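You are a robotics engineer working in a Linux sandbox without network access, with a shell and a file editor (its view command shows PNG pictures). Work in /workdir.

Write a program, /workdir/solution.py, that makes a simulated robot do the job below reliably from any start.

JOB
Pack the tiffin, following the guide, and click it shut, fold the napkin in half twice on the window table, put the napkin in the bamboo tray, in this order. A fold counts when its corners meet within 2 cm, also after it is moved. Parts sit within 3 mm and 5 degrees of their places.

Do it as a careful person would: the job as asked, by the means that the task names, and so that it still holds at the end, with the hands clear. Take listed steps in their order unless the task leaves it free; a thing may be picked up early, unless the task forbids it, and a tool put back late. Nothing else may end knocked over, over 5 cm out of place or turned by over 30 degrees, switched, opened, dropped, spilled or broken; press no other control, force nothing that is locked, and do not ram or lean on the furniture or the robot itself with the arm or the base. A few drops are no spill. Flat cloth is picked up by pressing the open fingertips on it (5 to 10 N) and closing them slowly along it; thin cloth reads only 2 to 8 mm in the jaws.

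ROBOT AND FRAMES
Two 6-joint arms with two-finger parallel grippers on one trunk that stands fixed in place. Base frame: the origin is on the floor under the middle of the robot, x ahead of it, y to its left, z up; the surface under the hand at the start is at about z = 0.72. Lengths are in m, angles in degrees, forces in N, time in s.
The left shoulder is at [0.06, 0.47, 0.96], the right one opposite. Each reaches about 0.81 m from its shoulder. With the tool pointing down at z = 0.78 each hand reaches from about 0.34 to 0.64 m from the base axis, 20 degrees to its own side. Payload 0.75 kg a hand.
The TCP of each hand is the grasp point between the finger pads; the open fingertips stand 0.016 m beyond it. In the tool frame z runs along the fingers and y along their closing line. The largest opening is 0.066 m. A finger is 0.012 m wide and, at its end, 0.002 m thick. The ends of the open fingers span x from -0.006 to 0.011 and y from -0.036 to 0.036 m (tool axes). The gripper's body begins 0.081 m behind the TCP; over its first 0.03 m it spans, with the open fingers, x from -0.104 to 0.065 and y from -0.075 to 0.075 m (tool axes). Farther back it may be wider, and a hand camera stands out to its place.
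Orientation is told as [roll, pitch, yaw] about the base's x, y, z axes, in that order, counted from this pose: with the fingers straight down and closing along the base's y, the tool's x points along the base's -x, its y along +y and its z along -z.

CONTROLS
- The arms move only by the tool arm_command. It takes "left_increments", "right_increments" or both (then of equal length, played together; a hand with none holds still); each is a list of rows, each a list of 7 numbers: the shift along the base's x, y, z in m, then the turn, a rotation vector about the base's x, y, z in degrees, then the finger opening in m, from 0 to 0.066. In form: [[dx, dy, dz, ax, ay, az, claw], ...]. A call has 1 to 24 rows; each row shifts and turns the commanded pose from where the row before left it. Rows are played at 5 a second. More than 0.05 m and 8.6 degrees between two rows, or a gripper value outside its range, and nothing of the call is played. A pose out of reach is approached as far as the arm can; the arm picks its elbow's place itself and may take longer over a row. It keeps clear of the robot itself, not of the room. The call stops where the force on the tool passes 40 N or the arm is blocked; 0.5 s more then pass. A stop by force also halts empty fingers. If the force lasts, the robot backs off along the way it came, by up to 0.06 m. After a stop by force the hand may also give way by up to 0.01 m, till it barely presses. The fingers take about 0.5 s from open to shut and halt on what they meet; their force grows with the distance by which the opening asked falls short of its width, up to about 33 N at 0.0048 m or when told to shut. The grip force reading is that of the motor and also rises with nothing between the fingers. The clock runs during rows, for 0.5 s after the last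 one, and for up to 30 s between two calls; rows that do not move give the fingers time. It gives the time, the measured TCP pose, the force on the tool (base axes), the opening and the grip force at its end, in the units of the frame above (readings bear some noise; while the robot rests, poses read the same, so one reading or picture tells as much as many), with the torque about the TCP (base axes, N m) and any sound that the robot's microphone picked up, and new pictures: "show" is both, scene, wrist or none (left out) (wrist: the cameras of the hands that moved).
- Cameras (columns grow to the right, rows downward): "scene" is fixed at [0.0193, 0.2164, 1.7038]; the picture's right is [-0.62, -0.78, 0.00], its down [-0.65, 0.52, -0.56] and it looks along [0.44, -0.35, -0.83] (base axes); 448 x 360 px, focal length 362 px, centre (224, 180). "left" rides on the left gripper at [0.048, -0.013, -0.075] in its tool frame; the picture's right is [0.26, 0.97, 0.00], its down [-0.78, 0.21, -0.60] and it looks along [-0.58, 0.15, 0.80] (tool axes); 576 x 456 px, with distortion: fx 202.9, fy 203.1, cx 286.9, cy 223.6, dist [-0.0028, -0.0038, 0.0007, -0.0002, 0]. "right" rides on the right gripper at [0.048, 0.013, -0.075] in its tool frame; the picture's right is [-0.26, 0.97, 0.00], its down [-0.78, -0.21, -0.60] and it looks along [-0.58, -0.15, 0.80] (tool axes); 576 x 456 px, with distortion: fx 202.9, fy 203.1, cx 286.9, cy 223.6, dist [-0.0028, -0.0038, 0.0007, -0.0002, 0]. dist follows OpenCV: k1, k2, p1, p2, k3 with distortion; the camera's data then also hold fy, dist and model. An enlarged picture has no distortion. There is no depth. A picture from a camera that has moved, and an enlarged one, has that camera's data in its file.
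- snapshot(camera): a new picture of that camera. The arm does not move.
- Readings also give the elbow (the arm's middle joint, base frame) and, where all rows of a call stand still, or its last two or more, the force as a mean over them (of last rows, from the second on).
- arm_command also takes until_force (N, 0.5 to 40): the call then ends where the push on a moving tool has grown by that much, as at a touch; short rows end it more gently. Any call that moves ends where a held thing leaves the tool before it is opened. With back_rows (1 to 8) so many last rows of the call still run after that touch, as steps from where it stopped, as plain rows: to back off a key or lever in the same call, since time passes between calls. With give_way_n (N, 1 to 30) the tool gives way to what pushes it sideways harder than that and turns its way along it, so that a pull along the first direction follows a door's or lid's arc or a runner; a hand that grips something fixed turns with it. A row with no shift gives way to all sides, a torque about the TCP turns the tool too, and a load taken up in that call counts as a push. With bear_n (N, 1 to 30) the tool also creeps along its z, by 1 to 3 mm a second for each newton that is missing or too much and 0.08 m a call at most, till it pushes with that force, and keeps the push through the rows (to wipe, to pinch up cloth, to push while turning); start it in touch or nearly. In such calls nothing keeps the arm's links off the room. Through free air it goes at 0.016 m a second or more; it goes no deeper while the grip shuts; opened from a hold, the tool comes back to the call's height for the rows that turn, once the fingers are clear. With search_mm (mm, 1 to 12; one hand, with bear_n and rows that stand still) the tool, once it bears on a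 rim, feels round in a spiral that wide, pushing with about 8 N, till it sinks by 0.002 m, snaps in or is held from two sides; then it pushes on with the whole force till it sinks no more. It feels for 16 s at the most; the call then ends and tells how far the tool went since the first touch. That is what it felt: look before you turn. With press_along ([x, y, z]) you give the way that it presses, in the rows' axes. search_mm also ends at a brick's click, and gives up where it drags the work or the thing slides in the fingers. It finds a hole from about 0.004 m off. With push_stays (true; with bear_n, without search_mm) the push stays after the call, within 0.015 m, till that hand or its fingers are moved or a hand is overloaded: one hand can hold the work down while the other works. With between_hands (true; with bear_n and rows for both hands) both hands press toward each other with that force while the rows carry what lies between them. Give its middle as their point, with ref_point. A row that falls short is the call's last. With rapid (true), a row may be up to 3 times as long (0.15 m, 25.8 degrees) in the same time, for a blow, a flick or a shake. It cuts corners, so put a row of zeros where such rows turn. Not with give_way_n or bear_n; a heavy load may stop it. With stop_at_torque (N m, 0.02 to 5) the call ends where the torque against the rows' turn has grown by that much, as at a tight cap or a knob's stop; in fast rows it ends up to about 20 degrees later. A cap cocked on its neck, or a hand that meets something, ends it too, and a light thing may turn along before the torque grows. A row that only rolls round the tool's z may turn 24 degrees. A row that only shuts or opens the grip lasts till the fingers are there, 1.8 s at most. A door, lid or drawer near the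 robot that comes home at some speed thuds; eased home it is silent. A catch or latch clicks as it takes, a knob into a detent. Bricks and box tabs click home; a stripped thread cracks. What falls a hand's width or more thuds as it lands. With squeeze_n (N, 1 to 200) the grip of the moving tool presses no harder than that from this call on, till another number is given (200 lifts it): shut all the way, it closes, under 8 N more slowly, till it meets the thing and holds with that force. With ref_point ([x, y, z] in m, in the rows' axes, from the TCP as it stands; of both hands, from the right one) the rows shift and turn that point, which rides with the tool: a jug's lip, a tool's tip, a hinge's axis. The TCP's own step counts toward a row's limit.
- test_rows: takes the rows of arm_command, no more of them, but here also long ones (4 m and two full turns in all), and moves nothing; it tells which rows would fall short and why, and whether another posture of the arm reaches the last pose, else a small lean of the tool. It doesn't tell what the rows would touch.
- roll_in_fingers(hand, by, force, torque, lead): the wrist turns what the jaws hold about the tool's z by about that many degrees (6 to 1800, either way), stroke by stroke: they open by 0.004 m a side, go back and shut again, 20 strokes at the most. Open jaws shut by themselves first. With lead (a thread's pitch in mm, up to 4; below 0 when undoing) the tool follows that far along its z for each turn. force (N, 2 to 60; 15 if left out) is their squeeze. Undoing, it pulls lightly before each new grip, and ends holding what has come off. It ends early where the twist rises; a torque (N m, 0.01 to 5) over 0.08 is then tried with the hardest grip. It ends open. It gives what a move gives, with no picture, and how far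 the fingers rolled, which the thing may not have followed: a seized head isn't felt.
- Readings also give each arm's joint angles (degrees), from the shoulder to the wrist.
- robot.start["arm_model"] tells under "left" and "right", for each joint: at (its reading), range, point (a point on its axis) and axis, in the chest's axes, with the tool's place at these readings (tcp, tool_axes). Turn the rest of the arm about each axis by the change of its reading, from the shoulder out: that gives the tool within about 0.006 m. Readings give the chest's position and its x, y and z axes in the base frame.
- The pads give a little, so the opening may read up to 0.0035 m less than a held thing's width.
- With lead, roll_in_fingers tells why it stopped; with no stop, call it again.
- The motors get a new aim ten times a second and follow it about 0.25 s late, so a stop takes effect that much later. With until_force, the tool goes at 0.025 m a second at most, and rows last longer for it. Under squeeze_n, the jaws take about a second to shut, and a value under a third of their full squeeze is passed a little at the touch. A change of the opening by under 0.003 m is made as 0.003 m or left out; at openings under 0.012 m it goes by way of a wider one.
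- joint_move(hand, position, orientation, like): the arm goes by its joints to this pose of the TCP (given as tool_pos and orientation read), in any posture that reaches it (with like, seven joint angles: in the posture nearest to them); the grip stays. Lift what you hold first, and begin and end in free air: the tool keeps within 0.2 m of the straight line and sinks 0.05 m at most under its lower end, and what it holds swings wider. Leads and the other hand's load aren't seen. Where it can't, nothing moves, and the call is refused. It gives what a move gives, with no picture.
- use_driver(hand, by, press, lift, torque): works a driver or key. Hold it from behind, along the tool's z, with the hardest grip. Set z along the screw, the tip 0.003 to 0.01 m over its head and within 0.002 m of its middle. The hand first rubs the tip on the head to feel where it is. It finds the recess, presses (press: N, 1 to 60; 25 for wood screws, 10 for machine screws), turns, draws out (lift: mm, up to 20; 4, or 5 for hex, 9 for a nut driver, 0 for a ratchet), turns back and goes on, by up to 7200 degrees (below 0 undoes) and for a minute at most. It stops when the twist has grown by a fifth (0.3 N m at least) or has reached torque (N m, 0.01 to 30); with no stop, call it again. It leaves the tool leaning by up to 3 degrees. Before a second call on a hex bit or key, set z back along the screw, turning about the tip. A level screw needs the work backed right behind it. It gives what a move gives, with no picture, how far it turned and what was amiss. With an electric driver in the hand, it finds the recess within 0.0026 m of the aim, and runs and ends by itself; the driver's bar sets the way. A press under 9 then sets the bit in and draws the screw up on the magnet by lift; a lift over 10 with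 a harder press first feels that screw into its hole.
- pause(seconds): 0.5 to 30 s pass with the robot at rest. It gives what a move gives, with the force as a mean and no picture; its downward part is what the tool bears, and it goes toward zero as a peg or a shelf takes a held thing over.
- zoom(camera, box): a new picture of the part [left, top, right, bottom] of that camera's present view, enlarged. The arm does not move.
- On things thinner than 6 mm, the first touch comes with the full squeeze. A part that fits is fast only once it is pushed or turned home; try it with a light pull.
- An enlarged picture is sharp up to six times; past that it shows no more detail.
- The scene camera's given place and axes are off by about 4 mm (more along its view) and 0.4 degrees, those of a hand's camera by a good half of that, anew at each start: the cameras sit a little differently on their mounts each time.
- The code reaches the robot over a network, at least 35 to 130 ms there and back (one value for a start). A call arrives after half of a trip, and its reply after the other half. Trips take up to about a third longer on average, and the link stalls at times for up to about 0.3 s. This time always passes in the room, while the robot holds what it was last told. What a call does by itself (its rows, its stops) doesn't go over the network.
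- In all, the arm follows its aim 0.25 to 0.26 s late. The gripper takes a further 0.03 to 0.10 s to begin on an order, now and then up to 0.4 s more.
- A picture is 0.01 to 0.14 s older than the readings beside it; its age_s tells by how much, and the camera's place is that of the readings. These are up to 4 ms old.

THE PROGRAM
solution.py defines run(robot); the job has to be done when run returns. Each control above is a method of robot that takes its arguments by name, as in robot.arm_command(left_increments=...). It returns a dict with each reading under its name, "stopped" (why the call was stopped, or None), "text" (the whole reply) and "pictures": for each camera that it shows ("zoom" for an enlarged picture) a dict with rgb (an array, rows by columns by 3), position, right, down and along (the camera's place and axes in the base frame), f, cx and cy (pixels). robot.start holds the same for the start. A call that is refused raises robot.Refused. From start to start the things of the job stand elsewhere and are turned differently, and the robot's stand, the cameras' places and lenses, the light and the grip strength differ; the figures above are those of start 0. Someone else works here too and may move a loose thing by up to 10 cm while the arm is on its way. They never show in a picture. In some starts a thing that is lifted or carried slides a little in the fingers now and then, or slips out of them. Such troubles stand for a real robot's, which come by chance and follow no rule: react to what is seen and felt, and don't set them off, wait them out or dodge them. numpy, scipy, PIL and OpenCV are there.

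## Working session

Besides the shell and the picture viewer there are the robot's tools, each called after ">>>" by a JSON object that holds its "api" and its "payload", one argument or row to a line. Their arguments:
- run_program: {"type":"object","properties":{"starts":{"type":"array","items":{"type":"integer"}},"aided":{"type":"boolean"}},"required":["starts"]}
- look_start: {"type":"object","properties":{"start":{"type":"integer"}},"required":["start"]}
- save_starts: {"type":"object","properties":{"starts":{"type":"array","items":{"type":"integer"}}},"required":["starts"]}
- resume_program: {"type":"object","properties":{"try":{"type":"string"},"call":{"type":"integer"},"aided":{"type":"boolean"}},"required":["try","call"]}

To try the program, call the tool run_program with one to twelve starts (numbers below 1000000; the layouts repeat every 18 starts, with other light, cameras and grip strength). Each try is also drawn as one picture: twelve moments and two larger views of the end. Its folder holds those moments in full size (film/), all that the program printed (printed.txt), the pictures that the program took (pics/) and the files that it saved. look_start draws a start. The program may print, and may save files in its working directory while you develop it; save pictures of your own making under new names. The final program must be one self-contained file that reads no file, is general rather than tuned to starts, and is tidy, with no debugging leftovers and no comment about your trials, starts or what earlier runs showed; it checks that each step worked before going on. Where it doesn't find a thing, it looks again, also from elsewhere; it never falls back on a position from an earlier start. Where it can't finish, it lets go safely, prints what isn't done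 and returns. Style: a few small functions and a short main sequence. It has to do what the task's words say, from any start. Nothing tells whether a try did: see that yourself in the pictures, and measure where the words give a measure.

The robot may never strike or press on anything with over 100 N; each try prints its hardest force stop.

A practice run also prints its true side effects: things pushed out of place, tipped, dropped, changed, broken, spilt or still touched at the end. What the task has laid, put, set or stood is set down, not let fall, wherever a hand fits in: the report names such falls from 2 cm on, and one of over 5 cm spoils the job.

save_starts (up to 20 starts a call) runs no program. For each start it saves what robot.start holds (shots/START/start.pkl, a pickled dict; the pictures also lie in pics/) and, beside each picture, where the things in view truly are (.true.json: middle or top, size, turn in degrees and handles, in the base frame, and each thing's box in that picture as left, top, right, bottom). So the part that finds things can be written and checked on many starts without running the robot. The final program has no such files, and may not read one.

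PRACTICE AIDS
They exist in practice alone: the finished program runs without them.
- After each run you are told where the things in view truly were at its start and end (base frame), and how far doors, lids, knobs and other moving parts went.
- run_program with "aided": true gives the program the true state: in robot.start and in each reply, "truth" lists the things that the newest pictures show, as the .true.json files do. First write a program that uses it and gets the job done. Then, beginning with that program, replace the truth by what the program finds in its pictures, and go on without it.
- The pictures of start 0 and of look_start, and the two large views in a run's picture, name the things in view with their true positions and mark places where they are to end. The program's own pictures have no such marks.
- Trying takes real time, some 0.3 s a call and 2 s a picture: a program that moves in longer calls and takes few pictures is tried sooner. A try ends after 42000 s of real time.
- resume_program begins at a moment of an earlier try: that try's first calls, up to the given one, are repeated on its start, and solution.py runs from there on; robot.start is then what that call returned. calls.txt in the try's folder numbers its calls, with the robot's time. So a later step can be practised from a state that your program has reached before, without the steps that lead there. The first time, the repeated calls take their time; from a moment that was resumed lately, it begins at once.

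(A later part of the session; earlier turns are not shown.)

View /workdir/v/a.png

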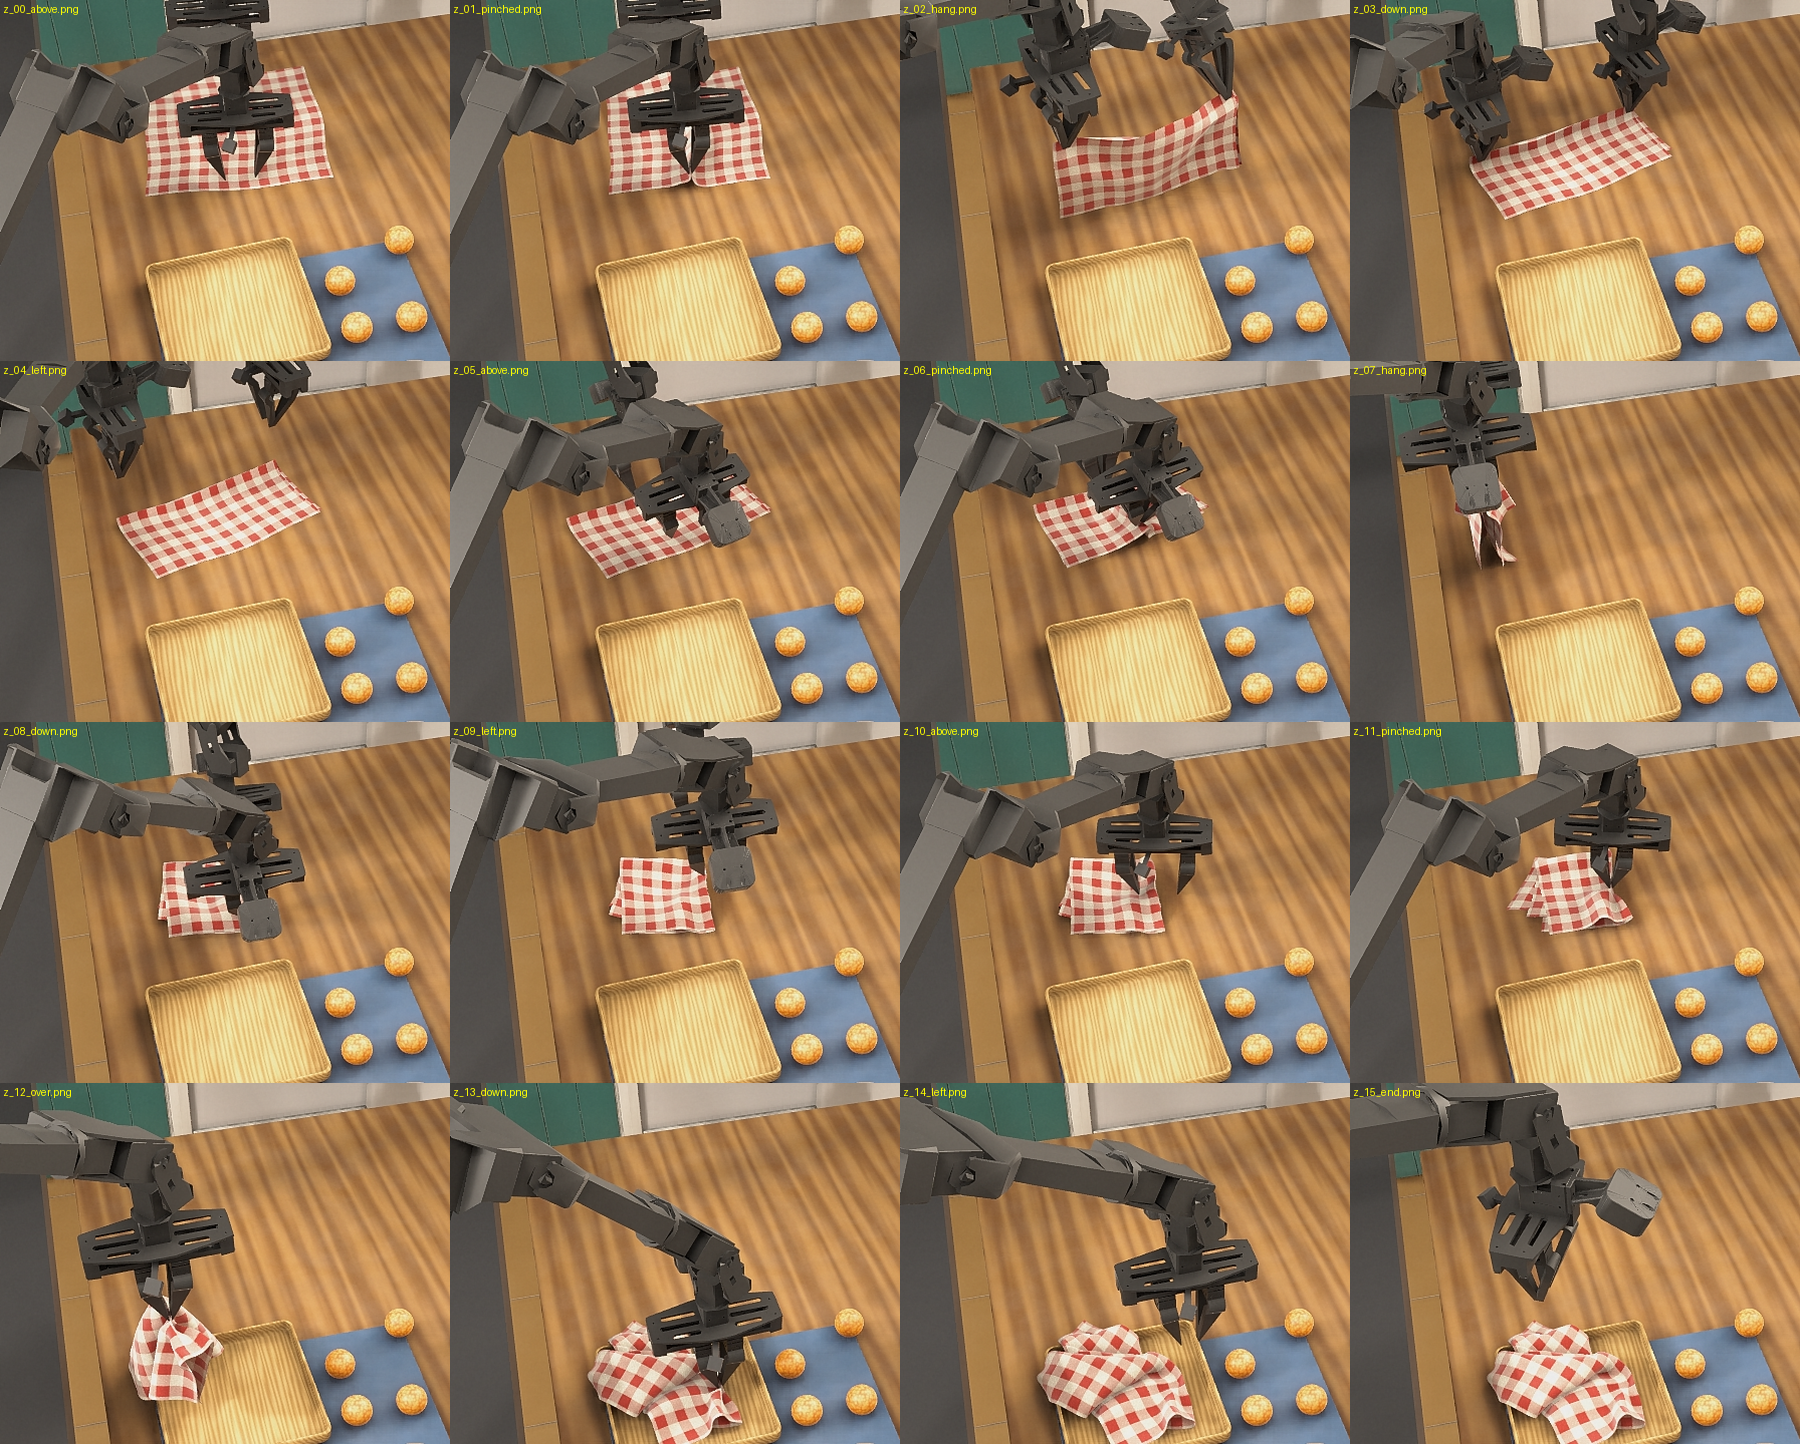

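```bash
cd /workdir
cp runs/034_start3/state.pkl data/s34.pkl; grep -n ' 11[12]\.[0-9] s' runs/034_start3/calls.txt; cp runs/034_start10/state.pkl data/s34_10.pkl;  grep -n ' 11[23]\.[0-9] s' runs/034_start10/calls.txt; cat t10.py | head -20; python3 mont.py 3 600 runs/034_start5/z_0[234]*.png runs/034_start10/z_0[789]*.png
```

```text
71:71 111.9 s arm_command
71:71 113.1 s arm_command
def cs(d,tag):
    r=d.robot.zoom(camera='scene',box=d.box); d.note(r); cv2.imwrite('z_%02d_%s.png'%(d.n,tag.split()[0]),r['pictures']['zoom']['rgb'][...,::-1]); d.n+=1
    c=corners(d); loc=((c-d.o)@d.A.T*1e3).round().astype(int); print(tag,'bot',loc[[1,0]].tolist(),'top',loc[[2,3]].tolist(),'w',d.R.width)
def run(robot):
    d=Dev(robot,'/workdir/data/s29.pkl'); L,R=d.L,d.R; d.n=0
    real=print; globals()['print']=lambda *a: None if str(a[0]).strip() in('pressed','shut') else real(*a)
    v=View(robot.snapshot(camera='scene')['pictures']['scene']); u=v.project(P(.41,0,.73)); h=.15*v.f/np.linalg.norm(v.pos-P(.41,0,.73)); d.box=[u[0]-1.25*h,u[1]-h,u[0]+1.25*h,u[1]+h]
    a=D(15); U,V=heading(a),heading(a+np.pi/2); d.o=P(.293,-.051,.72); d.A=np.array([U,V,UP]); o=d.o+P(.008,0,0)
    cs(d,'start')
    def at_(u,v,h,yaw,w):
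        R.opening=w
        for hh in (.05,h): settle({R:R.reaching(o+u*U+v*V+hh*UP,yaw,yaw+np.pi if np.cos(yaw+np.pi-1)>0 else yaw)},.003)
    def up(h=.06): settle({R:(R.pos+h*UP,R.rot)},.01)
    # slide tests near the near corner
    for f in (2,8):
        at_(.03,.03,.014,a-np.pi/2,0.0)
        play({R:[[0]*6+[0]]*10+[[*(V*.003),0,0,0,0]]*5},bear_n=f,press_along=[0,0,-1]); print('tip',((R.tip-o)@d.A.T*1e3).round()); up(); cs(d,'slide %d'%f)
    # top pinches
    for uu,vv,w,f in ((.09,.035,.066,10),(.16,.035,.05,10)):
        at_(uu,vv,.014,a-np.pi/2,w); squeeze([R],U,0.0,f); print('shutw',R.width); up(.07); cs(d,'pinch %g'%w)
```

View /workdir/v/a.png

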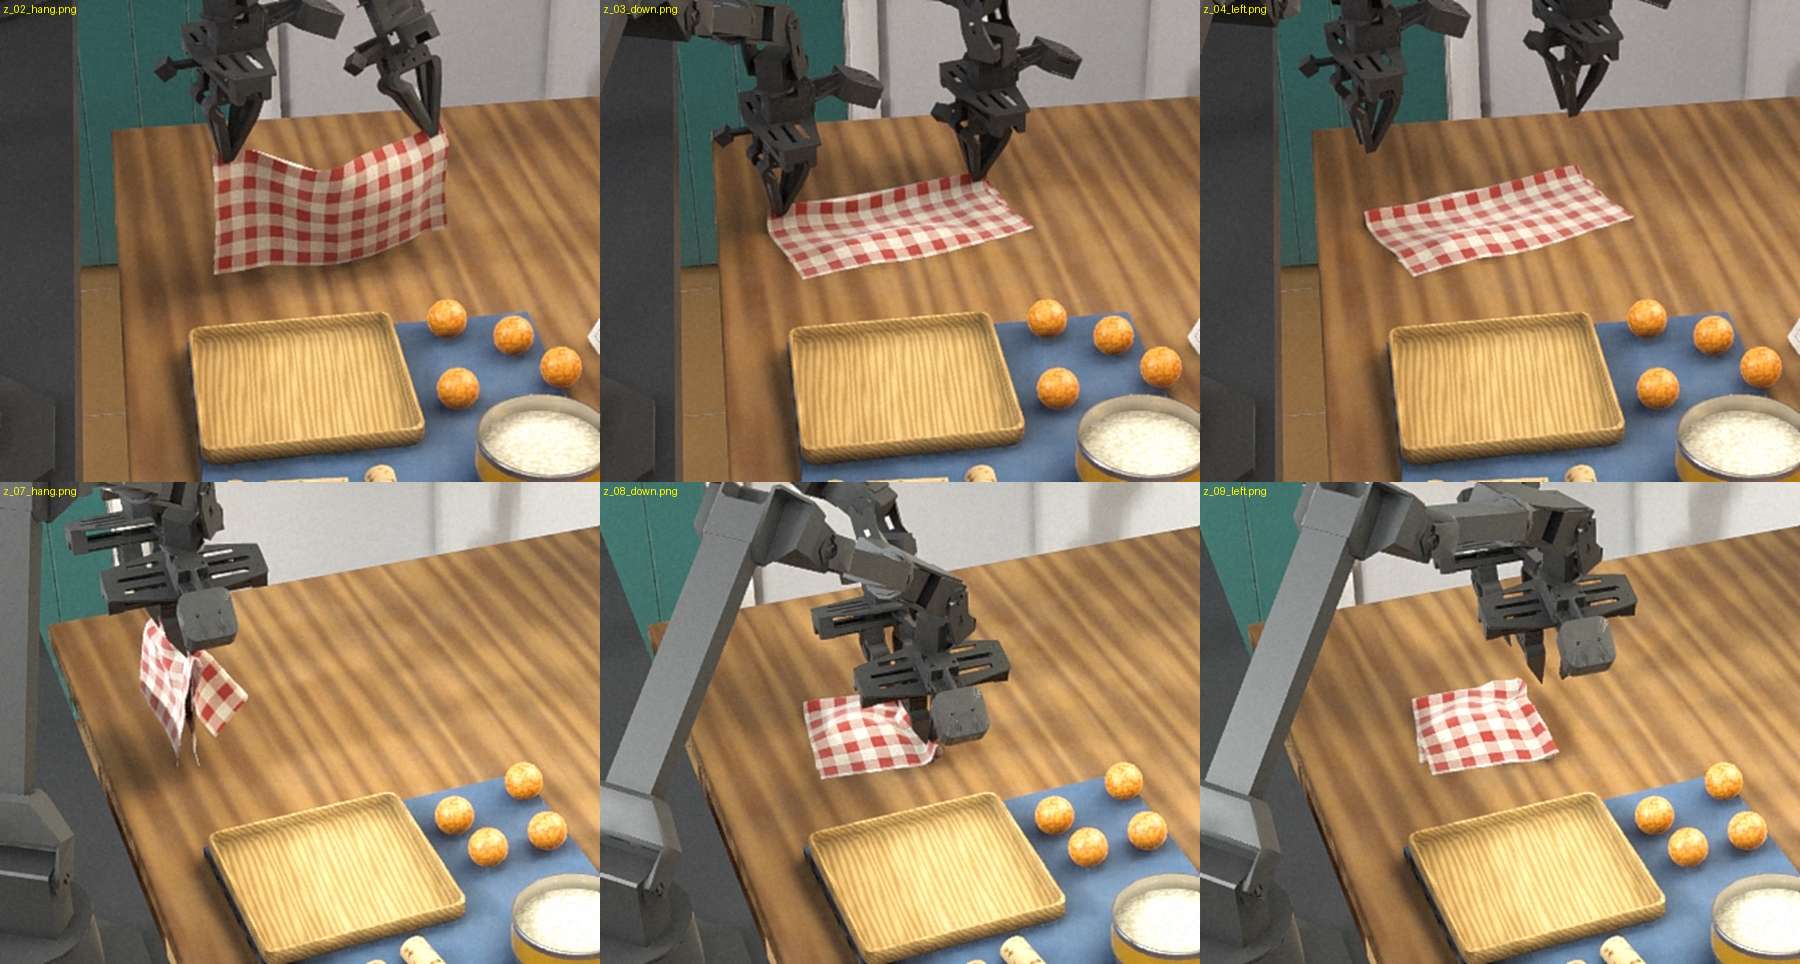

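```bash
cd /workdir; cp src/70_napkin.py old/70_napkin_B2.py; python3 - <<'E'
s=open('src/20_arm.py').read()
a=s.index('    def reaching('); b=s.index('    def rows(')
s=s[:a]+'''    def reaching(self, tip, rot, toward=None):
        """The pose with the fingertips at tip, leant from rot toward a bearing no more than the reach asks."""
        toward = bearing(tip - self.shoulder) if toward is None else toward
        for lean in np.arange(0, 1.0, 0.04):
            pose = tip_pose(tip, leaning(lean, toward) @ rot)
            q = self.posture(*pose, margin=0.1)
            if q is not None and q[2] > 0.7:
                return pose
        return tip_pose(tip, rot)

'''+s[b:]
open('src/20_arm.py','w').write(s)
s=open('src/10_head.py').read()
a=s.index('def hand_pose'); b=s.index('def tip_pose')
s=s[:a]+'''def leaning(lean, toward):
    """The turn that swings a hand's fingertips by an angle toward a bearing."""
    return turn(lean * np.cross(heading(toward), UP))


def hand_pose(yaw, lean=0.0, toward=0.0):
    """Fingers down, turned by yaw, and then leant."""
    return leaning(lean, toward) @ turn(yaw * UP) @ DOWN_POSE


'''+s[b:]
open('src/10_head.py','w').write(s)
s=open('src/70_napkin.py').read()
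a=s.index('def survey(')
s=s[:a]+'''def survey(arm, guess):
    """The napkin's middle, its two sides and its turn, from two views of one hand."""
    arm.opening = OPEN
    for _ in range(3):
        views, side = [], np.sign(arm.shoulder[1])
        for yaw in (0.0, side * np.pi / 2):
            spot = arm.shoulder + limited(at(guess - 0.03 * heading(yaw) - arm.shoulder, 0), 0.56)
            arm.move(*arm.reaching(at(spot, TABLE_Z + 0.22), hand_pose(yaw)))
            views.append(look(arm))
        box = Cloth(views, guess, 0.33).box()
        DEBUG("survey", box)
        if gap(box[0], guess) < 0.08:
            break
        guess = box[0]
    return box


def slide_napkin(arm, middle, shift):
    """Press the open fingertips on the napkin and draw it along the table."""
    arm.opening = OPEN
    pos, rot = arm.reaching(middle + 0.08 * unit(shift) + 0.02 * UP, hand_pose(wrap(bearing(shift), np.pi)))
    arm.move(pos + 0.06 * UP, rot)
    arm.move(pos, rot, within=0.004)
    count = int(np.linalg.norm(shift) / 0.008) + 1
    play({arm: [[0] * 6 + [OPEN]] * 8 + [[*shift / count, 0, 0, 0, OPEN]] * count}, bear_n=3, press_along=[0, 0, -1])
    DEBUG("slid")
    settle({arm: (arm.pos + 0.08 * UP, arm.rot)}, 0.01)


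def pinch(poses, force=9):
    """Press the open fingertips on the cloth at these poses, shut them slowly, and take the push off."""
    for height in (0.035, 0.014):
        settle({arm: (pos + height * UP, rot) for arm, (pos, rot) in poses.items()}, height / 8)
    DEBUG("above")
    press = dict(bear_n=force, press_along=[0, 0, -1])
    inward = {arm: DRIFT * force * unit(at(arm.shoulder - arm.pos, 0)) for arm in poses}
    for _ in range(4):
        play({arm: [[*inward.pop(arm, np.zeros(3)) / 9, 0, 0, 0, arm.opening]] * 9 for arm in poses}, **press)
        DEBUG("pressed")
        rows = {arm: [[0] * 6 + [w] for w in np.r_[np.linspace(arm.opening, 0, 11), 0, 0]] for arm in poses}
        stopped = play(rows, **press)["stopped"]
        for arm in poses:
            arm.opening = arm.width if stopped and arm.width > 0.008 else 0.0
        if not stopped:
            break
    DEBUG("shut")


def carry(holds, middle, angle, places, step=0.02):
    """Take what the hands hold through places: a point for its middle, and a turn.

    holds gives each hand's fingertips and orientation for the middle at the origin and no turn. A hand
    that has to lean for its reach does so about the held edge, which lies across the bearing `angle`.
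    """
    ways = {arm: [] for arm in holds}
    for point, spin in places:
        for arm, (tip, rot) in holds.items():
            tip, toward = point + turn(spin * UP) @ tip, angle + spin
            toward += np.pi * (heading(toward) @ (tip - arm.shoulder) < 0)
            ways[arm].append(arm.reaching(tip, turn(spin * UP) @ rot, toward))
    sweep(ways, step)
    return {arm: way[-1] for arm, way in ways.items()}


def edge_middle(cloth, guess, inward):
    """The middle of a whole side of the napkin, between its two corners."""
    along = np.cross(UP, inward)
    corners = [cloth.corner(guess + sign * along * NAPKIN / 2, inward, -sign * along) for sign in (1, -1)]
    DEBUG("corners", corners)
    if any(corner is None for corner in corners):
        raise Trouble("a corner of the napkin is not in sight")
    return cloth.edge(np.mean(corners, 0), inward)
'''
open('src/70_napkin.py','w').write(s)
E
python3 - <<'E'
s=open('/workdir/t_naph.py').read()
a=s.index('def napkin_steps')
s=s[:a]
s=s.replace("""        if tag=='shut': print('   shut',m(L.tip),L.width,m(R.tip),R.width); return
""","""        if tag in('pressed','slid'): print('  ',tag,m(L.tip),m(R.tip)); return
""").replace("""        if tag=='pinched': print('   pinched',L.width,R.width)
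        elif tag!='above': print(""","""        if tag in('above','shut','lifted'): print('  ',tag,m(L.tip),L.width,m(R.tip),R.width,'len',{'%d%d'%(i,j):round(1e3*np.linalg.norm(c[i]-c[j])) for i,j in((0,1),(2,3),(1,2),(0,3))})
        else: print(""").replace("m(c) if tag=='left'","m(c) if tag in('left','hang')")
open('/workdir/t_naph.py','w').write(s)
E
cat > t12.py <<'E'
DRIFT=.0005
def fold2(d,box,wL=.04,wR=.05,insets=(.016,.04),lift=.02,seq=True):
    L,R=d.L,d.R; (middle,sides,first),signs=box,{L:1,R:-1}; across=heading(first+np.pi/2)
    rots={a:hand_pose(first+s*np.pi/2,.28,first-s*np.pi/2) for a,s in signs.items()}
    guesses={a:middle+s*sides[1]/2*across for a,s in signs.items()}; L.opening,R.opening=wL,wR
    for h in (.2,.11): settle({a:a.reaching(guesses[a]+h*UP,rots[a]) for a in signs},h/8)
    spots={a:edge_middle(Cloth([look(a)],guesses[a],.2),guesses[a],-s*across)-s*i*across for (a,s),i in zip(signs.items(),insets)}
    poses={a:a.reaching(spots[a],rots[a],first-s*np.pi/2) for a,s in signs.items()}; print('spots',[(p*1e3).round() for p in spots.values()])
    span=gap(*spots.values())
    if seq:
        settle({a:(p+.04*UP,r) for a,(p,r) in poses.items()},.01)
        pinch({L:poses[L]}); settle({L:(poses[L][0]+lift*UP,poses[L][1])},.003); DEBUG('lifted')
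        pinch({R:poses[R]})
    else: pinch(poses)
    mid=at(L.tip+R.tip,2*TABLE_Z)/2; line=unit(at(L.tip-R.tip,0))
    holds={a:(s*(span-.001)/2*line,poses[a][1]) for a,s in signs.items()}
    settle(carry(holds,None,first,[(mid+.03*UP,0)]),.003); DEBUG('lifted')
    spin=np.pi/2-bearing(line); ahead=-X; end=P(.325,-.01,TABLE_Z); H=.112
    begin=end-.21*ahead+(H+.025)*UP
    carry(holds,None,first,[(mid+.07*UP,0),(mid+(H+.025)*UP,0),((mid+begin)/2+(H+.025)/2*UP,spin/2),(begin,spin)]); d.robot.pause(seconds=1) if not DRY else 0; DEBUG('hang')
    way=lambda pl:[(end+a*ahead+h*UP,spin) for a,h in pl]
    settle(carry(holds,None,first,way([(-.185,H-.005),(-.105,H-.025),(-.03,.024),(0,.012)]),.012),.004); DEBUG('down')
    for a in signs: a.opening=.02
    play({a:[[0]*6+[w] for w in (.005,.01,.015,.02)] for a in signs})
    carry(holds,None,first,way([(.02,.014),(.02,.09)]),.01); DEBUG('left')
def park(A): A.move(*A.reaching(P(.33,np.sign(A.shoulder[1])*.3,.95),hand_pose(np.sign(A.shoulder[1])*.5)))
def run(robot):
    d=Dev(robot,'/workdir/data/s34.pkl' if not DRY else None); L,R=d.L,d.R; hook(d); napkin_hooks(d)
    if DRY: d.boxes.pop(0); park(L); park(R); d.boxes.insert(0,d.boxes[0])
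    box=survey(L,P(.41,.03,TABLE_Z)); fold2(d,box); park(L); print('CALL',L.reply['t'])
E
cat t_common.py t_naph.py t12.py > t.py; ./build.sh t.py; for s in 3; do DRY=1 python3 dry.py $s 2>&1 | tail -8; done
```

```text
spots [array([393.,  77., 720.]), array([411.,   6., 720.])]
CALL 55.0
dry ok 55.0 27
```

>>> {"api": "resume_program", "payload": {
  "try": "034_start3",
  "call": 71,
  "aided": true
}}

```text
start 3: the program ran to its end; ended at 180 s after 44 calls; force stops 0; side effects: none; picture: runs/035_start3/film.png
truly, at the start (base frame, m): yellow rice tin middle [0.53, -0.465, 0.752], turned -90.0 degrees; roti roll middle [0.294, -0.465, 0.739], turned 0.0 degrees; roti roll middle [0.354, -0.465, 0.739], turned 0.0 degrees; roti roll middle [0.426, -0.442, 0.739], turned 148.0 degrees; laddoo sweet middle [0.501, -0.255, 0.747], turned -90.0 degrees; laddoo sweet middle [0.501, -0.33, 0.747], turned -90.0 degrees; laddoo sweet middle [0.593, -0.206, 0.747], turned 36.0 degrees; laddoo sweet middle [0.569, -0.33, 0.747], turned -90.0 degrees; red tiffin tin middle [0.335, -0.602, 0.752], turned -90.0 degrees; green tiffin tin middle [0.42, -0.728, 0.755], turned -90.0 degrees; tiffin lid middle [0.52, -0.615, 0.744], turned -90.0 degrees; napkin middle [0.433, 0.092, 0.72], its own corners [[0.309, 0.237, 0.721], [0.288, -0.022, 0.721], [0.55, -0.046, 0.721], [0.571, 0.213, 0.722]], 100% lying open; window table top [0.605, -0.45, 0.72], turned -90.0 degrees; tray top [0.367, -0.265, 0.733], turned -88.0 degrees; bamboo tray middle [0.367, -0.265, 0.739], turned -88.0 degrees; blue board middle [0.435, -0.49, 0.724], turned -90.0 degrees
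truly, at the end (base frame, m): yellow rice tin middle [0.53, -0.465, 0.752], turned -90.0 degrees; roti roll middle [0.294, -0.465, 0.739], turned 0.0 degrees; roti roll middle [0.354, -0.465, 0.739], turned 0.0 degrees; roti roll middle [0.426, -0.442, 0.739], turned 148.0 degrees; laddoo sweet middle [0.501, -0.255, 0.747], turned -90.0 degrees; laddoo sweet middle [0.501, -0.33, 0.747], turned -90.0 degrees; laddoo sweet middle [0.593, -0.206, 0.747], turned 36.0 degrees; laddoo sweet middle [0.569, -0.33, 0.747], turned -90.0 degrees; red tiffin tin middle [0.335, -0.602, 0.752], turned -90.0 degrees; green tiffin tin middle [0.42, -0.728, 0.755], turned -90.0 degrees; tiffin lid middle [0.52, -0.615, 0.744], turned -90.0 degrees; napkin middle [0.38, 0.014, 0.728], its own corners [[0.446, 0.106, 0.721], [0.409, 0.027, 0.721], [0.419, -0.084, 0.721], [0.428, -0.088, 0.724]], 37% lying open; window table top [0.605, -0.45, 0.72], turned -90.0 degrees; tray top [0.367, -0.265, 0.733], turned -88.0 degrees; bamboo tray middle [0.367, -0.265, 0.739], turned -88.0 degrees
survey [407, 34] [271, 141] 16 true [407, 32]
   corners [('at', [508, 134]), ('at', [257, 62])]
   corners [[-1, 2], [1, 2]]
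spots [array([387.,  82., 720.]), array([419.,   2., 720.])]
   above [387, 82, 735] 0.04 [412, -1, 755] 0.0503 len {'01': 261, '23': 260, '12': 7, '03': 6}
   pressed [390, 78, 723] [412, -1, 755]
  !! t=132.6 ['stopped in row 10 (left hand): the held thing left the tool; the commanded pose is now the measured one']
   pressed [392, 73, 723] [412, -1, 755]
   shut [393, 72, 723] 0.0019 [412, -1, 755] 0.0503 len {'01': 260, '23': 257, '12': 7, '03': 8}
   lifted [386, 82, 739] 0.0019 [412, -1, 755] 0.0503 len {'01': 261, '23': 257, '12': 7, '03': 9}
   above [386, 82, 739] 0.0019 [417, 1, 734] 0.0503 len {'01': 261, '23': 256, '12': 6, '03': 9}
   pressed [386, 82, 739] [421, 5, 726]
   shut [386, 82, 739] 0.0019 [418, 6, 725] 0.0089 len {'01': 224, '23': 214, '12': 8, '03': 16}
   lifted [385, 84, 750] 0.0019 [418, 4, 749] 0.0081 len {'01': 224, '23': 203, '12': 16, '03': 16}
hang t=162 {'32': 22} [[466, 77, 721], [500, 7, 721], [521, -86, 755], [529, -70, 743]] 
down t=170 {'32': 18}  
left t=177 {'32': 10} [[446, 106, 721], [409, 27, 721], [419, -84, 721], [428, -88, 724]] 0.763
CALL 180.0
```

```bash
cd /workdir; python3 mont.py 3 600 runs/035_start3/z_0[1-9]*.png
```

```text
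(no output)
```

View /workdir/v/a.png

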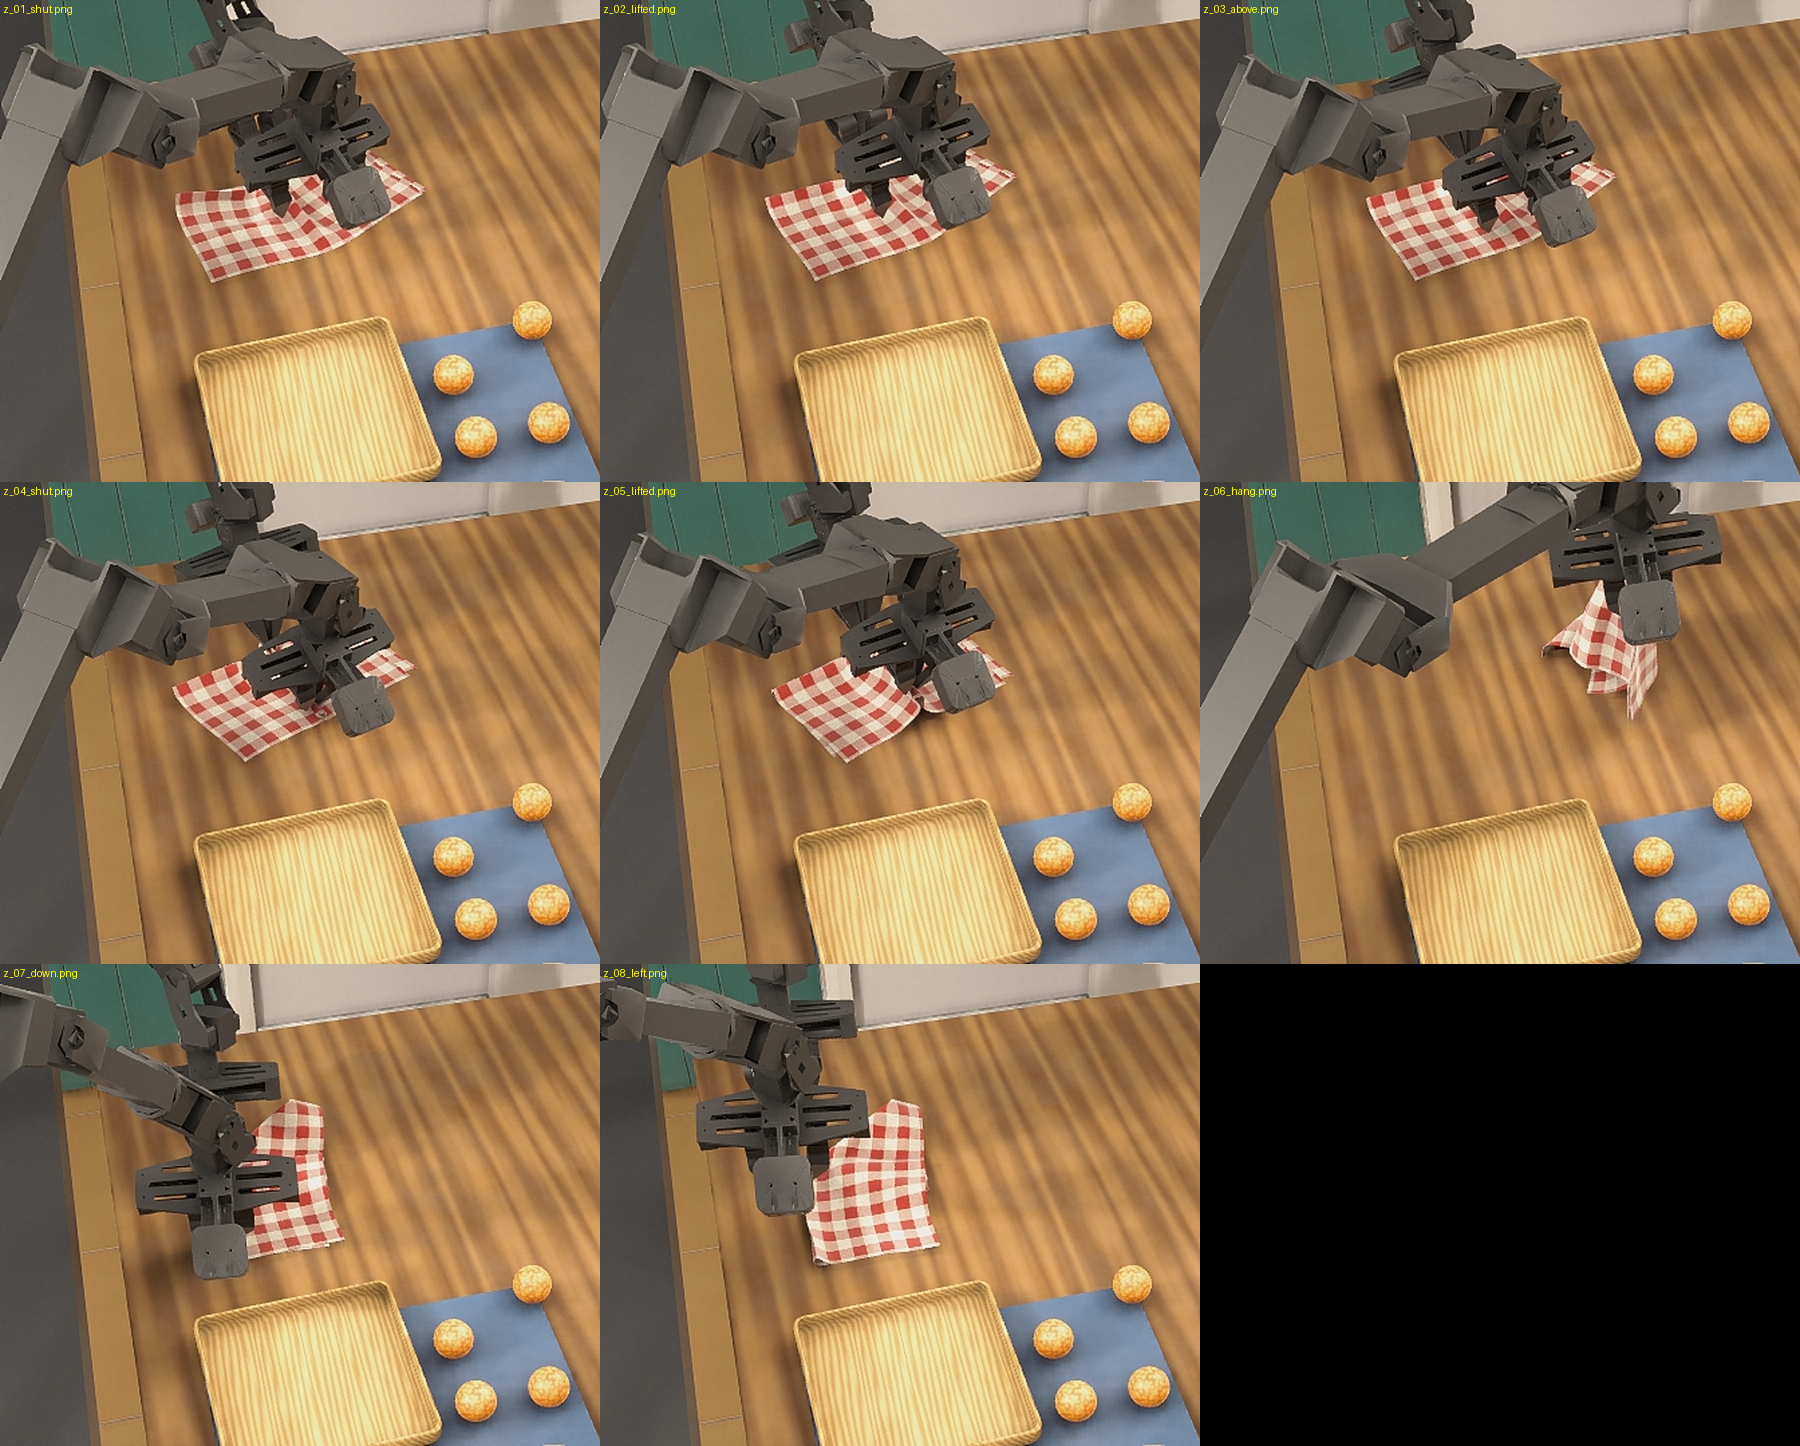

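```bash
cd /workdir; sed -n 14,34p runs/035_start3/calls.txt | tr '\n' ';'; head -3 runs/035_start3/calls.txt; wc -l runs/035_start3/calls.txt; grep -n -B3 -A3 'zoom' runs/035_start3/calls.txt | tail -60 | cut -d- -f2 | tr '\n' ';'
```

```text
14 22.9 s snapshot;15 26.6 s arm_command;16 29.8 s arm_command;17 29.8 s snapshot;18 31.8 s arm_command;19 31.9 s snapshot;20 36.0 s arm_command;21 36.0 s snapshot;22 38.4 s arm_command;23 38.5 s snapshot;24 40.4 s arm_command;25 40.5 s snapshot;26 43.6 s arm_command;27 43.7 s snapshot;28 46.9 s arm_command;29 47.0 s snapshot;30 49.5 s arm_command;31 50.5 s arm_command;32 51.2 s arm_command;33 52.0 s arm_command;34 52.8 s arm_command;1 2.4 s arm_command
2 4.4 s arm_command
3 4.5 s snapshot
115 runs/035_start3/calls.txt
51 76.6 s arm_command;52 77.5 s arm_command;53 77.5 s snapshot;54:54 77.8 s zoom;55 79.9 s arm_command;56 89.1 s arm_command;57 90.1 s arm_command;58 91.1 s arm_command;59 91.9 s arm_command;60:60 91.9 s zoom;61 97.5 s arm_command;62:62 97.5 s zoom;63 101.2 s arm_command;64 102.2 s arm_command;65 102.9 s arm_command;66 103.9 s arm_command;67:67 103.9 s zoom;68 105.7 s arm_command;69 108.5 s arm_command;70:70 108.5 s zoom;71 111.9 s arm_command;72 113.9 s arm_command;73 114.0 s snapshot;;81 124.9 s arm_command;82 125.8 s arm_command;83 125.9 s snapshot;84:84 126.0 s zoom;85 128.4 s arm_command;86 132.6 s arm_command;87 135.6 s arm_command;88 138.7 s arm_command;89:89 138.8 s zoom;90 139.7 s arm_command;91 140.5 s arm_command;92 141.3 s arm_command;93:93 141.3 s zoom;94 142.1 s arm_command;95 142.8 s arm_command;96 143.6 s arm_command;97 144.6 s arm_command;98:98 144.6 s zoom;99 147.5 s arm_command;100 155.7 s arm_command;101:101 155.7 s zoom;102 156.7 s arm_command;103 157.7 s arm_command;104 158.4 s arm_command;105:105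 158.5 s zoom;106 162.5 s arm_command;107 164.1 s pause;108:108 164.2 s zoom;109 169.4 s arm_command;110 170.2 s arm_command;111:111 170.3 s zoom;112 174.0 s arm_command;113 176.6 s arm_command;114:114 176.7 s zoom;115 180.0 s arm_command;
```

```bash
cd /workdir; cat > t13.py <<'E'
DRIFT=.0005
def close_up(d,A,p,tag,half=.035):
    v=d.look(A); u=v.project(p); h=half*v.f/np.linalg.norm(v.pos-p)
    r=d.robot.zoom(camera=A.side,box=[u[0]-1.25*h,u[1]-h,u[0]+1.25*h,u[1]+h]); cv2.imwrite('z_%02d_%s.png'%(d.n,tag),r['pictures']['zoom']['rgb'][...,::-1]); d.n+=1
def run(robot):
    d=Dev(robot,'/workdir/data/s34.pkl'); L,R=d.L,d.R; hook(d); napkin_hooks(d); L.opening=R.opening=0.
    def st(t):
        close_up(d,R,R.tip+.008*UP,t); c=corners(d); print(t,(R.tip*1e3).round(),R.width,R.force,R.reply['right_grip_force'],[round(1e3*np.linalg.norm(c[i]-c[j])) for i,j in((0,1),(2,3),(1,2),(0,3))])
    st('jam'); close_up(d,L,R.tip+.008*UP,'L')
    press=dict(bear_n=9,press_along=[0,0,-1])
    for w in (.014,.024,.034):
        play({R:[[0]*6+[w]]*2},**press); st('open%d'%(w*1e3))
        play({R:[[0]*6+[0]]*3},**press); st('shut')
        if R.width<.004: break
    for h in (.03,.06):
        settle({a:(a.pos+(TABLE_Z+h-a.tip[2])*UP,a.rot) for a in(L,R)},.004); st('up')
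E
cat t_common.py t_naph.py t13.py > t.py; ./build.sh t.py
```

```text
(no output)
```

>>> {"api": "resume_program", "payload": {
  "try": "035_start3",
  "call": 101,
  "aided": true
}}

```text
start 3: the program crashed; ended at 156 s after 4 calls; force stops 0; side effects: tf napkin is still touched; picture: runs/036_start3/film.png
truly, at the start (base frame, m): yellow rice tin middle [0.53, -0.465, 0.752], turned -90.0 degrees; roti roll middle [0.294, -0.465, 0.739], turned 0.0 degrees; roti roll middle [0.354, -0.465, 0.739], turned 0.0 degrees; roti roll middle [0.426, -0.442, 0.739], turned 148.0 degrees; laddoo sweet middle [0.501, -0.255, 0.747], turned -90.0 degrees; laddoo sweet middle [0.501, -0.33, 0.747], turned -90.0 degrees; laddoo sweet middle [0.593, -0.206, 0.747], turned 36.0 degrees; laddoo sweet middle [0.569, -0.33, 0.747], turned -90.0 degrees; red tiffin tin middle [0.335, -0.602, 0.752], turned -90.0 degrees; green tiffin tin middle [0.42, -0.728, 0.755], turned -90.0 degrees; tiffin lid middle [0.52, -0.615, 0.744], turned -90.0 degrees; napkin middle [0.433, 0.092, 0.72], its own corners [[0.309, 0.237, 0.721], [0.288, -0.022, 0.721], [0.55, -0.046, 0.721], [0.571, 0.213, 0.722]], 100% lying open; window table top [0.605, -0.45, 0.72], turned -90.0 degrees; tray top [0.367, -0.265, 0.733], turned -88.0 degrees; bamboo tray middle [0.367, -0.265, 0.739], turned -88.0 degrees; blue board middle [0.435, -0.49, 0.724], turned -90.0 degrees
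truly, at the end (base frame, m): yellow rice tin middle [0.53, -0.465, 0.752], turned -90.0 degrees; roti roll middle [0.294, -0.465, 0.739], turned 0.0 degrees; roti roll middle [0.354, -0.465, 0.739], turned 0.0 degrees; roti roll middle [0.426, -0.442, 0.739], turned 148.0 degrees; laddoo sweet middle [0.501, -0.255, 0.747], turned -90.0 degrees; laddoo sweet middle [0.501, -0.33, 0.747], turned -90.0 degrees; laddoo sweet middle [0.593, -0.206, 0.747], turned 36.0 degrees; laddoo sweet middle [0.569, -0.33, 0.747], turned -90.0 degrees; red tiffin tin middle [0.335, -0.602, 0.752], turned -90.0 degrees; green tiffin tin middle [0.42, -0.728, 0.755], turned -90.0 degrees; tiffin lid middle [0.52, -0.615, 0.744], turned -90.0 degrees; napkin middle [0.407, 0.044, 0.725], its own corners [[0.542, 0.04, 0.721], [0.338, -0.053, 0.721], [0.336, -0.061, 0.721], [0.53, 0.029, 0.721]], 45% lying open; window table top [0.605, -0.45, 0.72], turned -90.0 degrees; tray top [0.367, -0.265, 0.733], turned -88.0 degrees; bamboo tray middle [0.367, -0.265, 0.739], turned -88.0 degrees
jam [418.   6. 725.] 0.0089 [ 1.4  2.3 11.3] 17.9 [224, 214, 8, 16]
Traceback (most recent call last):
  File "solution.py", line 812, in run
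    st('jam'); close_up(d,L,R.tip+.008*UP,'L')
               ~~~~~~~~^^^^^^^^^^^^^^^^^^^^^^^
  File "solution.py", line 807, in close_up
    r=d.robot.zoom(camera=A.side,box=[u[0]-1.25*h,u[1]-h,u[0]+1.25*h,u[1]+h]); cv2.imwrite('z_%02d_%s.png'%(d.n,tag),r['pictures']['zoom']['rgb'][...,::-1]); d.n+=1
Refused: -81.48255096726905 is not a number from 0 to 456
```

```bash
cd /workdir; sed -i "s/; close_up(d,L,R.tip+.008\*UP,'L')/; print('L',L.width,L.reply['left_grip_force']); close_up(d,L,L.tip,'L')/; s/box=\[u\[0\]-1.25\*h,u\[1\]-h,u\[0\]+1.25\*h,u\[1\]+h\]/box=np.clip([u[0]-1.25*h,u[1]-h,u[0]+1.25*h,u[1]+h],0,[576,456,576,456]).tolist()/" t13.py; cat t_common.py t_naph.py t13.py > t.py; ./build.sh t.py
```

```text
(no output)
```

>>> {"api": "resume_program", "payload": {
  "try": "035_start3",
  "call": 101,
  "aided": true
}}

```text
start 3: the program ran to its end; ended at 174 s after 31 calls; force stops 0; side effects: tf napkin is still touched; picture: runs/037_start3/film.png
truly, at the start (base frame, m): yellow rice tin middle [0.53, -0.465, 0.752], turned -90.0 degrees; roti roll middle [0.294, -0.465, 0.739], turned 0.0 degrees; roti roll middle [0.354, -0.465, 0.739], turned 0.0 degrees; roti roll middle [0.426, -0.442, 0.739], turned 148.0 degrees; laddoo sweet middle [0.501, -0.255, 0.747], turned -90.0 degrees; laddoo sweet middle [0.501, -0.33, 0.747], turned -90.0 degrees; laddoo sweet middle [0.593, -0.206, 0.747], turned 36.0 degrees; laddoo sweet middle [0.569, -0.33, 0.747], turned -90.0 degrees; red tiffin tin middle [0.335, -0.602, 0.752], turned -90.0 degrees; green tiffin tin middle [0.42, -0.728, 0.755], turned -90.0 degrees; tiffin lid middle [0.52, -0.615, 0.744], turned -90.0 degrees; napkin middle [0.433, 0.092, 0.72], its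 own corners [[0.309, 0.237, 0.721], [0.288, -0.022, 0.721], [0.55, -0.046, 0.721], [0.571, 0.213, 0.722]], 100% lying open; window table top [0.605, -0.45, 0.72], turned -90.0 degrees; tray top [0.367, -0.265, 0.733], turned -88.0 degrees; bamboo tray middle [0.367, -0.265, 0.739], turned -88.0 degrees; blue board middle [0.435, -0.49, 0.724], turned -90.0 degrees
truly, at the end (base frame, m): yellow rice tin middle [0.53, -0.465, 0.752], turned -90.0 degrees; roti roll middle [0.294, -0.465, 0.739], turned 0.0 degrees; roti roll middle [0.354, -0.465, 0.739], turned 0.0 degrees; roti roll middle [0.426, -0.442, 0.739], turned 148.0 degrees; laddoo sweet middle [0.501, -0.255, 0.747], turned -90.0 degrees; laddoo sweet middle [0.501, -0.33, 0.747], turned -90.0 degrees; laddoo sweet middle [0.593, -0.206, 0.747], turned 36.0 degrees; laddoo sweet middle [0.569, -0.33, 0.747], turned -90.0 degrees; red tiffin tin middle [0.335, -0.602, 0.752], turned -90.0 degrees; green tiffin tin middle [0.42, -0.728, 0.755], turned -90.0 degrees; tiffin lid middle [0.52, -0.615, 0.744], turned -90.0 degrees; napkin middle [0.411, 0.044, 0.744], its own corners [[0.526, 0.03, 0.722], [0.363, -0.046, 0.721], [0.365, -0.053, 0.721], [0.515, 0.019, 0.721]], 38% lying open; window table top [0.605, -0.45, 0.72], turned -90.0 degrees; tray top [0.367, -0.265, 0.733], turned -88.0 degrees; bamboo tray middle [0.367, -0.265, 0.739], turned -88.0 degrees
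jam [418.   6. 725.] 0.0089 [ 1.4  2.3 11.3] 17.9 [224, 214, 8, 16]
L 0.0019 32.7
open14 [419.   6. 725.] 0.0137 [-2.7 -1.4 10.5] 0.0 [230, 220, 7, 16]
shut [419.   6. 725.] 0.0085 [-4.9 -4.6 11.9] 16.8 [228, 217, 8, 16]
open24 [421.   5. 725.] 0.0244 [-0.4  1.5 11.9] 0.1 [246, 235, 8, 16]
shut [420.   6. 725.] 0.0063 [-6.4 -5.9 11.7] 27.4 [230, 217, 8, 16]
open34 [424.   5. 726.] 0.034 [ 7.4  8.  11.8] 0.1 [253, 242, 8, 15]
shut [421.   6. 725.] 0.0067 [ 5.1  6.5 12.4] 32.6 [231, 218, 7, 16]
up [422.   6. 749.] 0.0052 [ 1.3  1.1 -5.7] 33.0 [213, 199, 7, 16]
up [424.   9. 781.] 0.0052 [ 1.1  1.4 -5.2] 32.5 [180, 166, 7, 16]
```

```bash
cd /workdir; python3 mont.py 3 560 runs/037_start3/z_*.png
```

```text
(no output)
```

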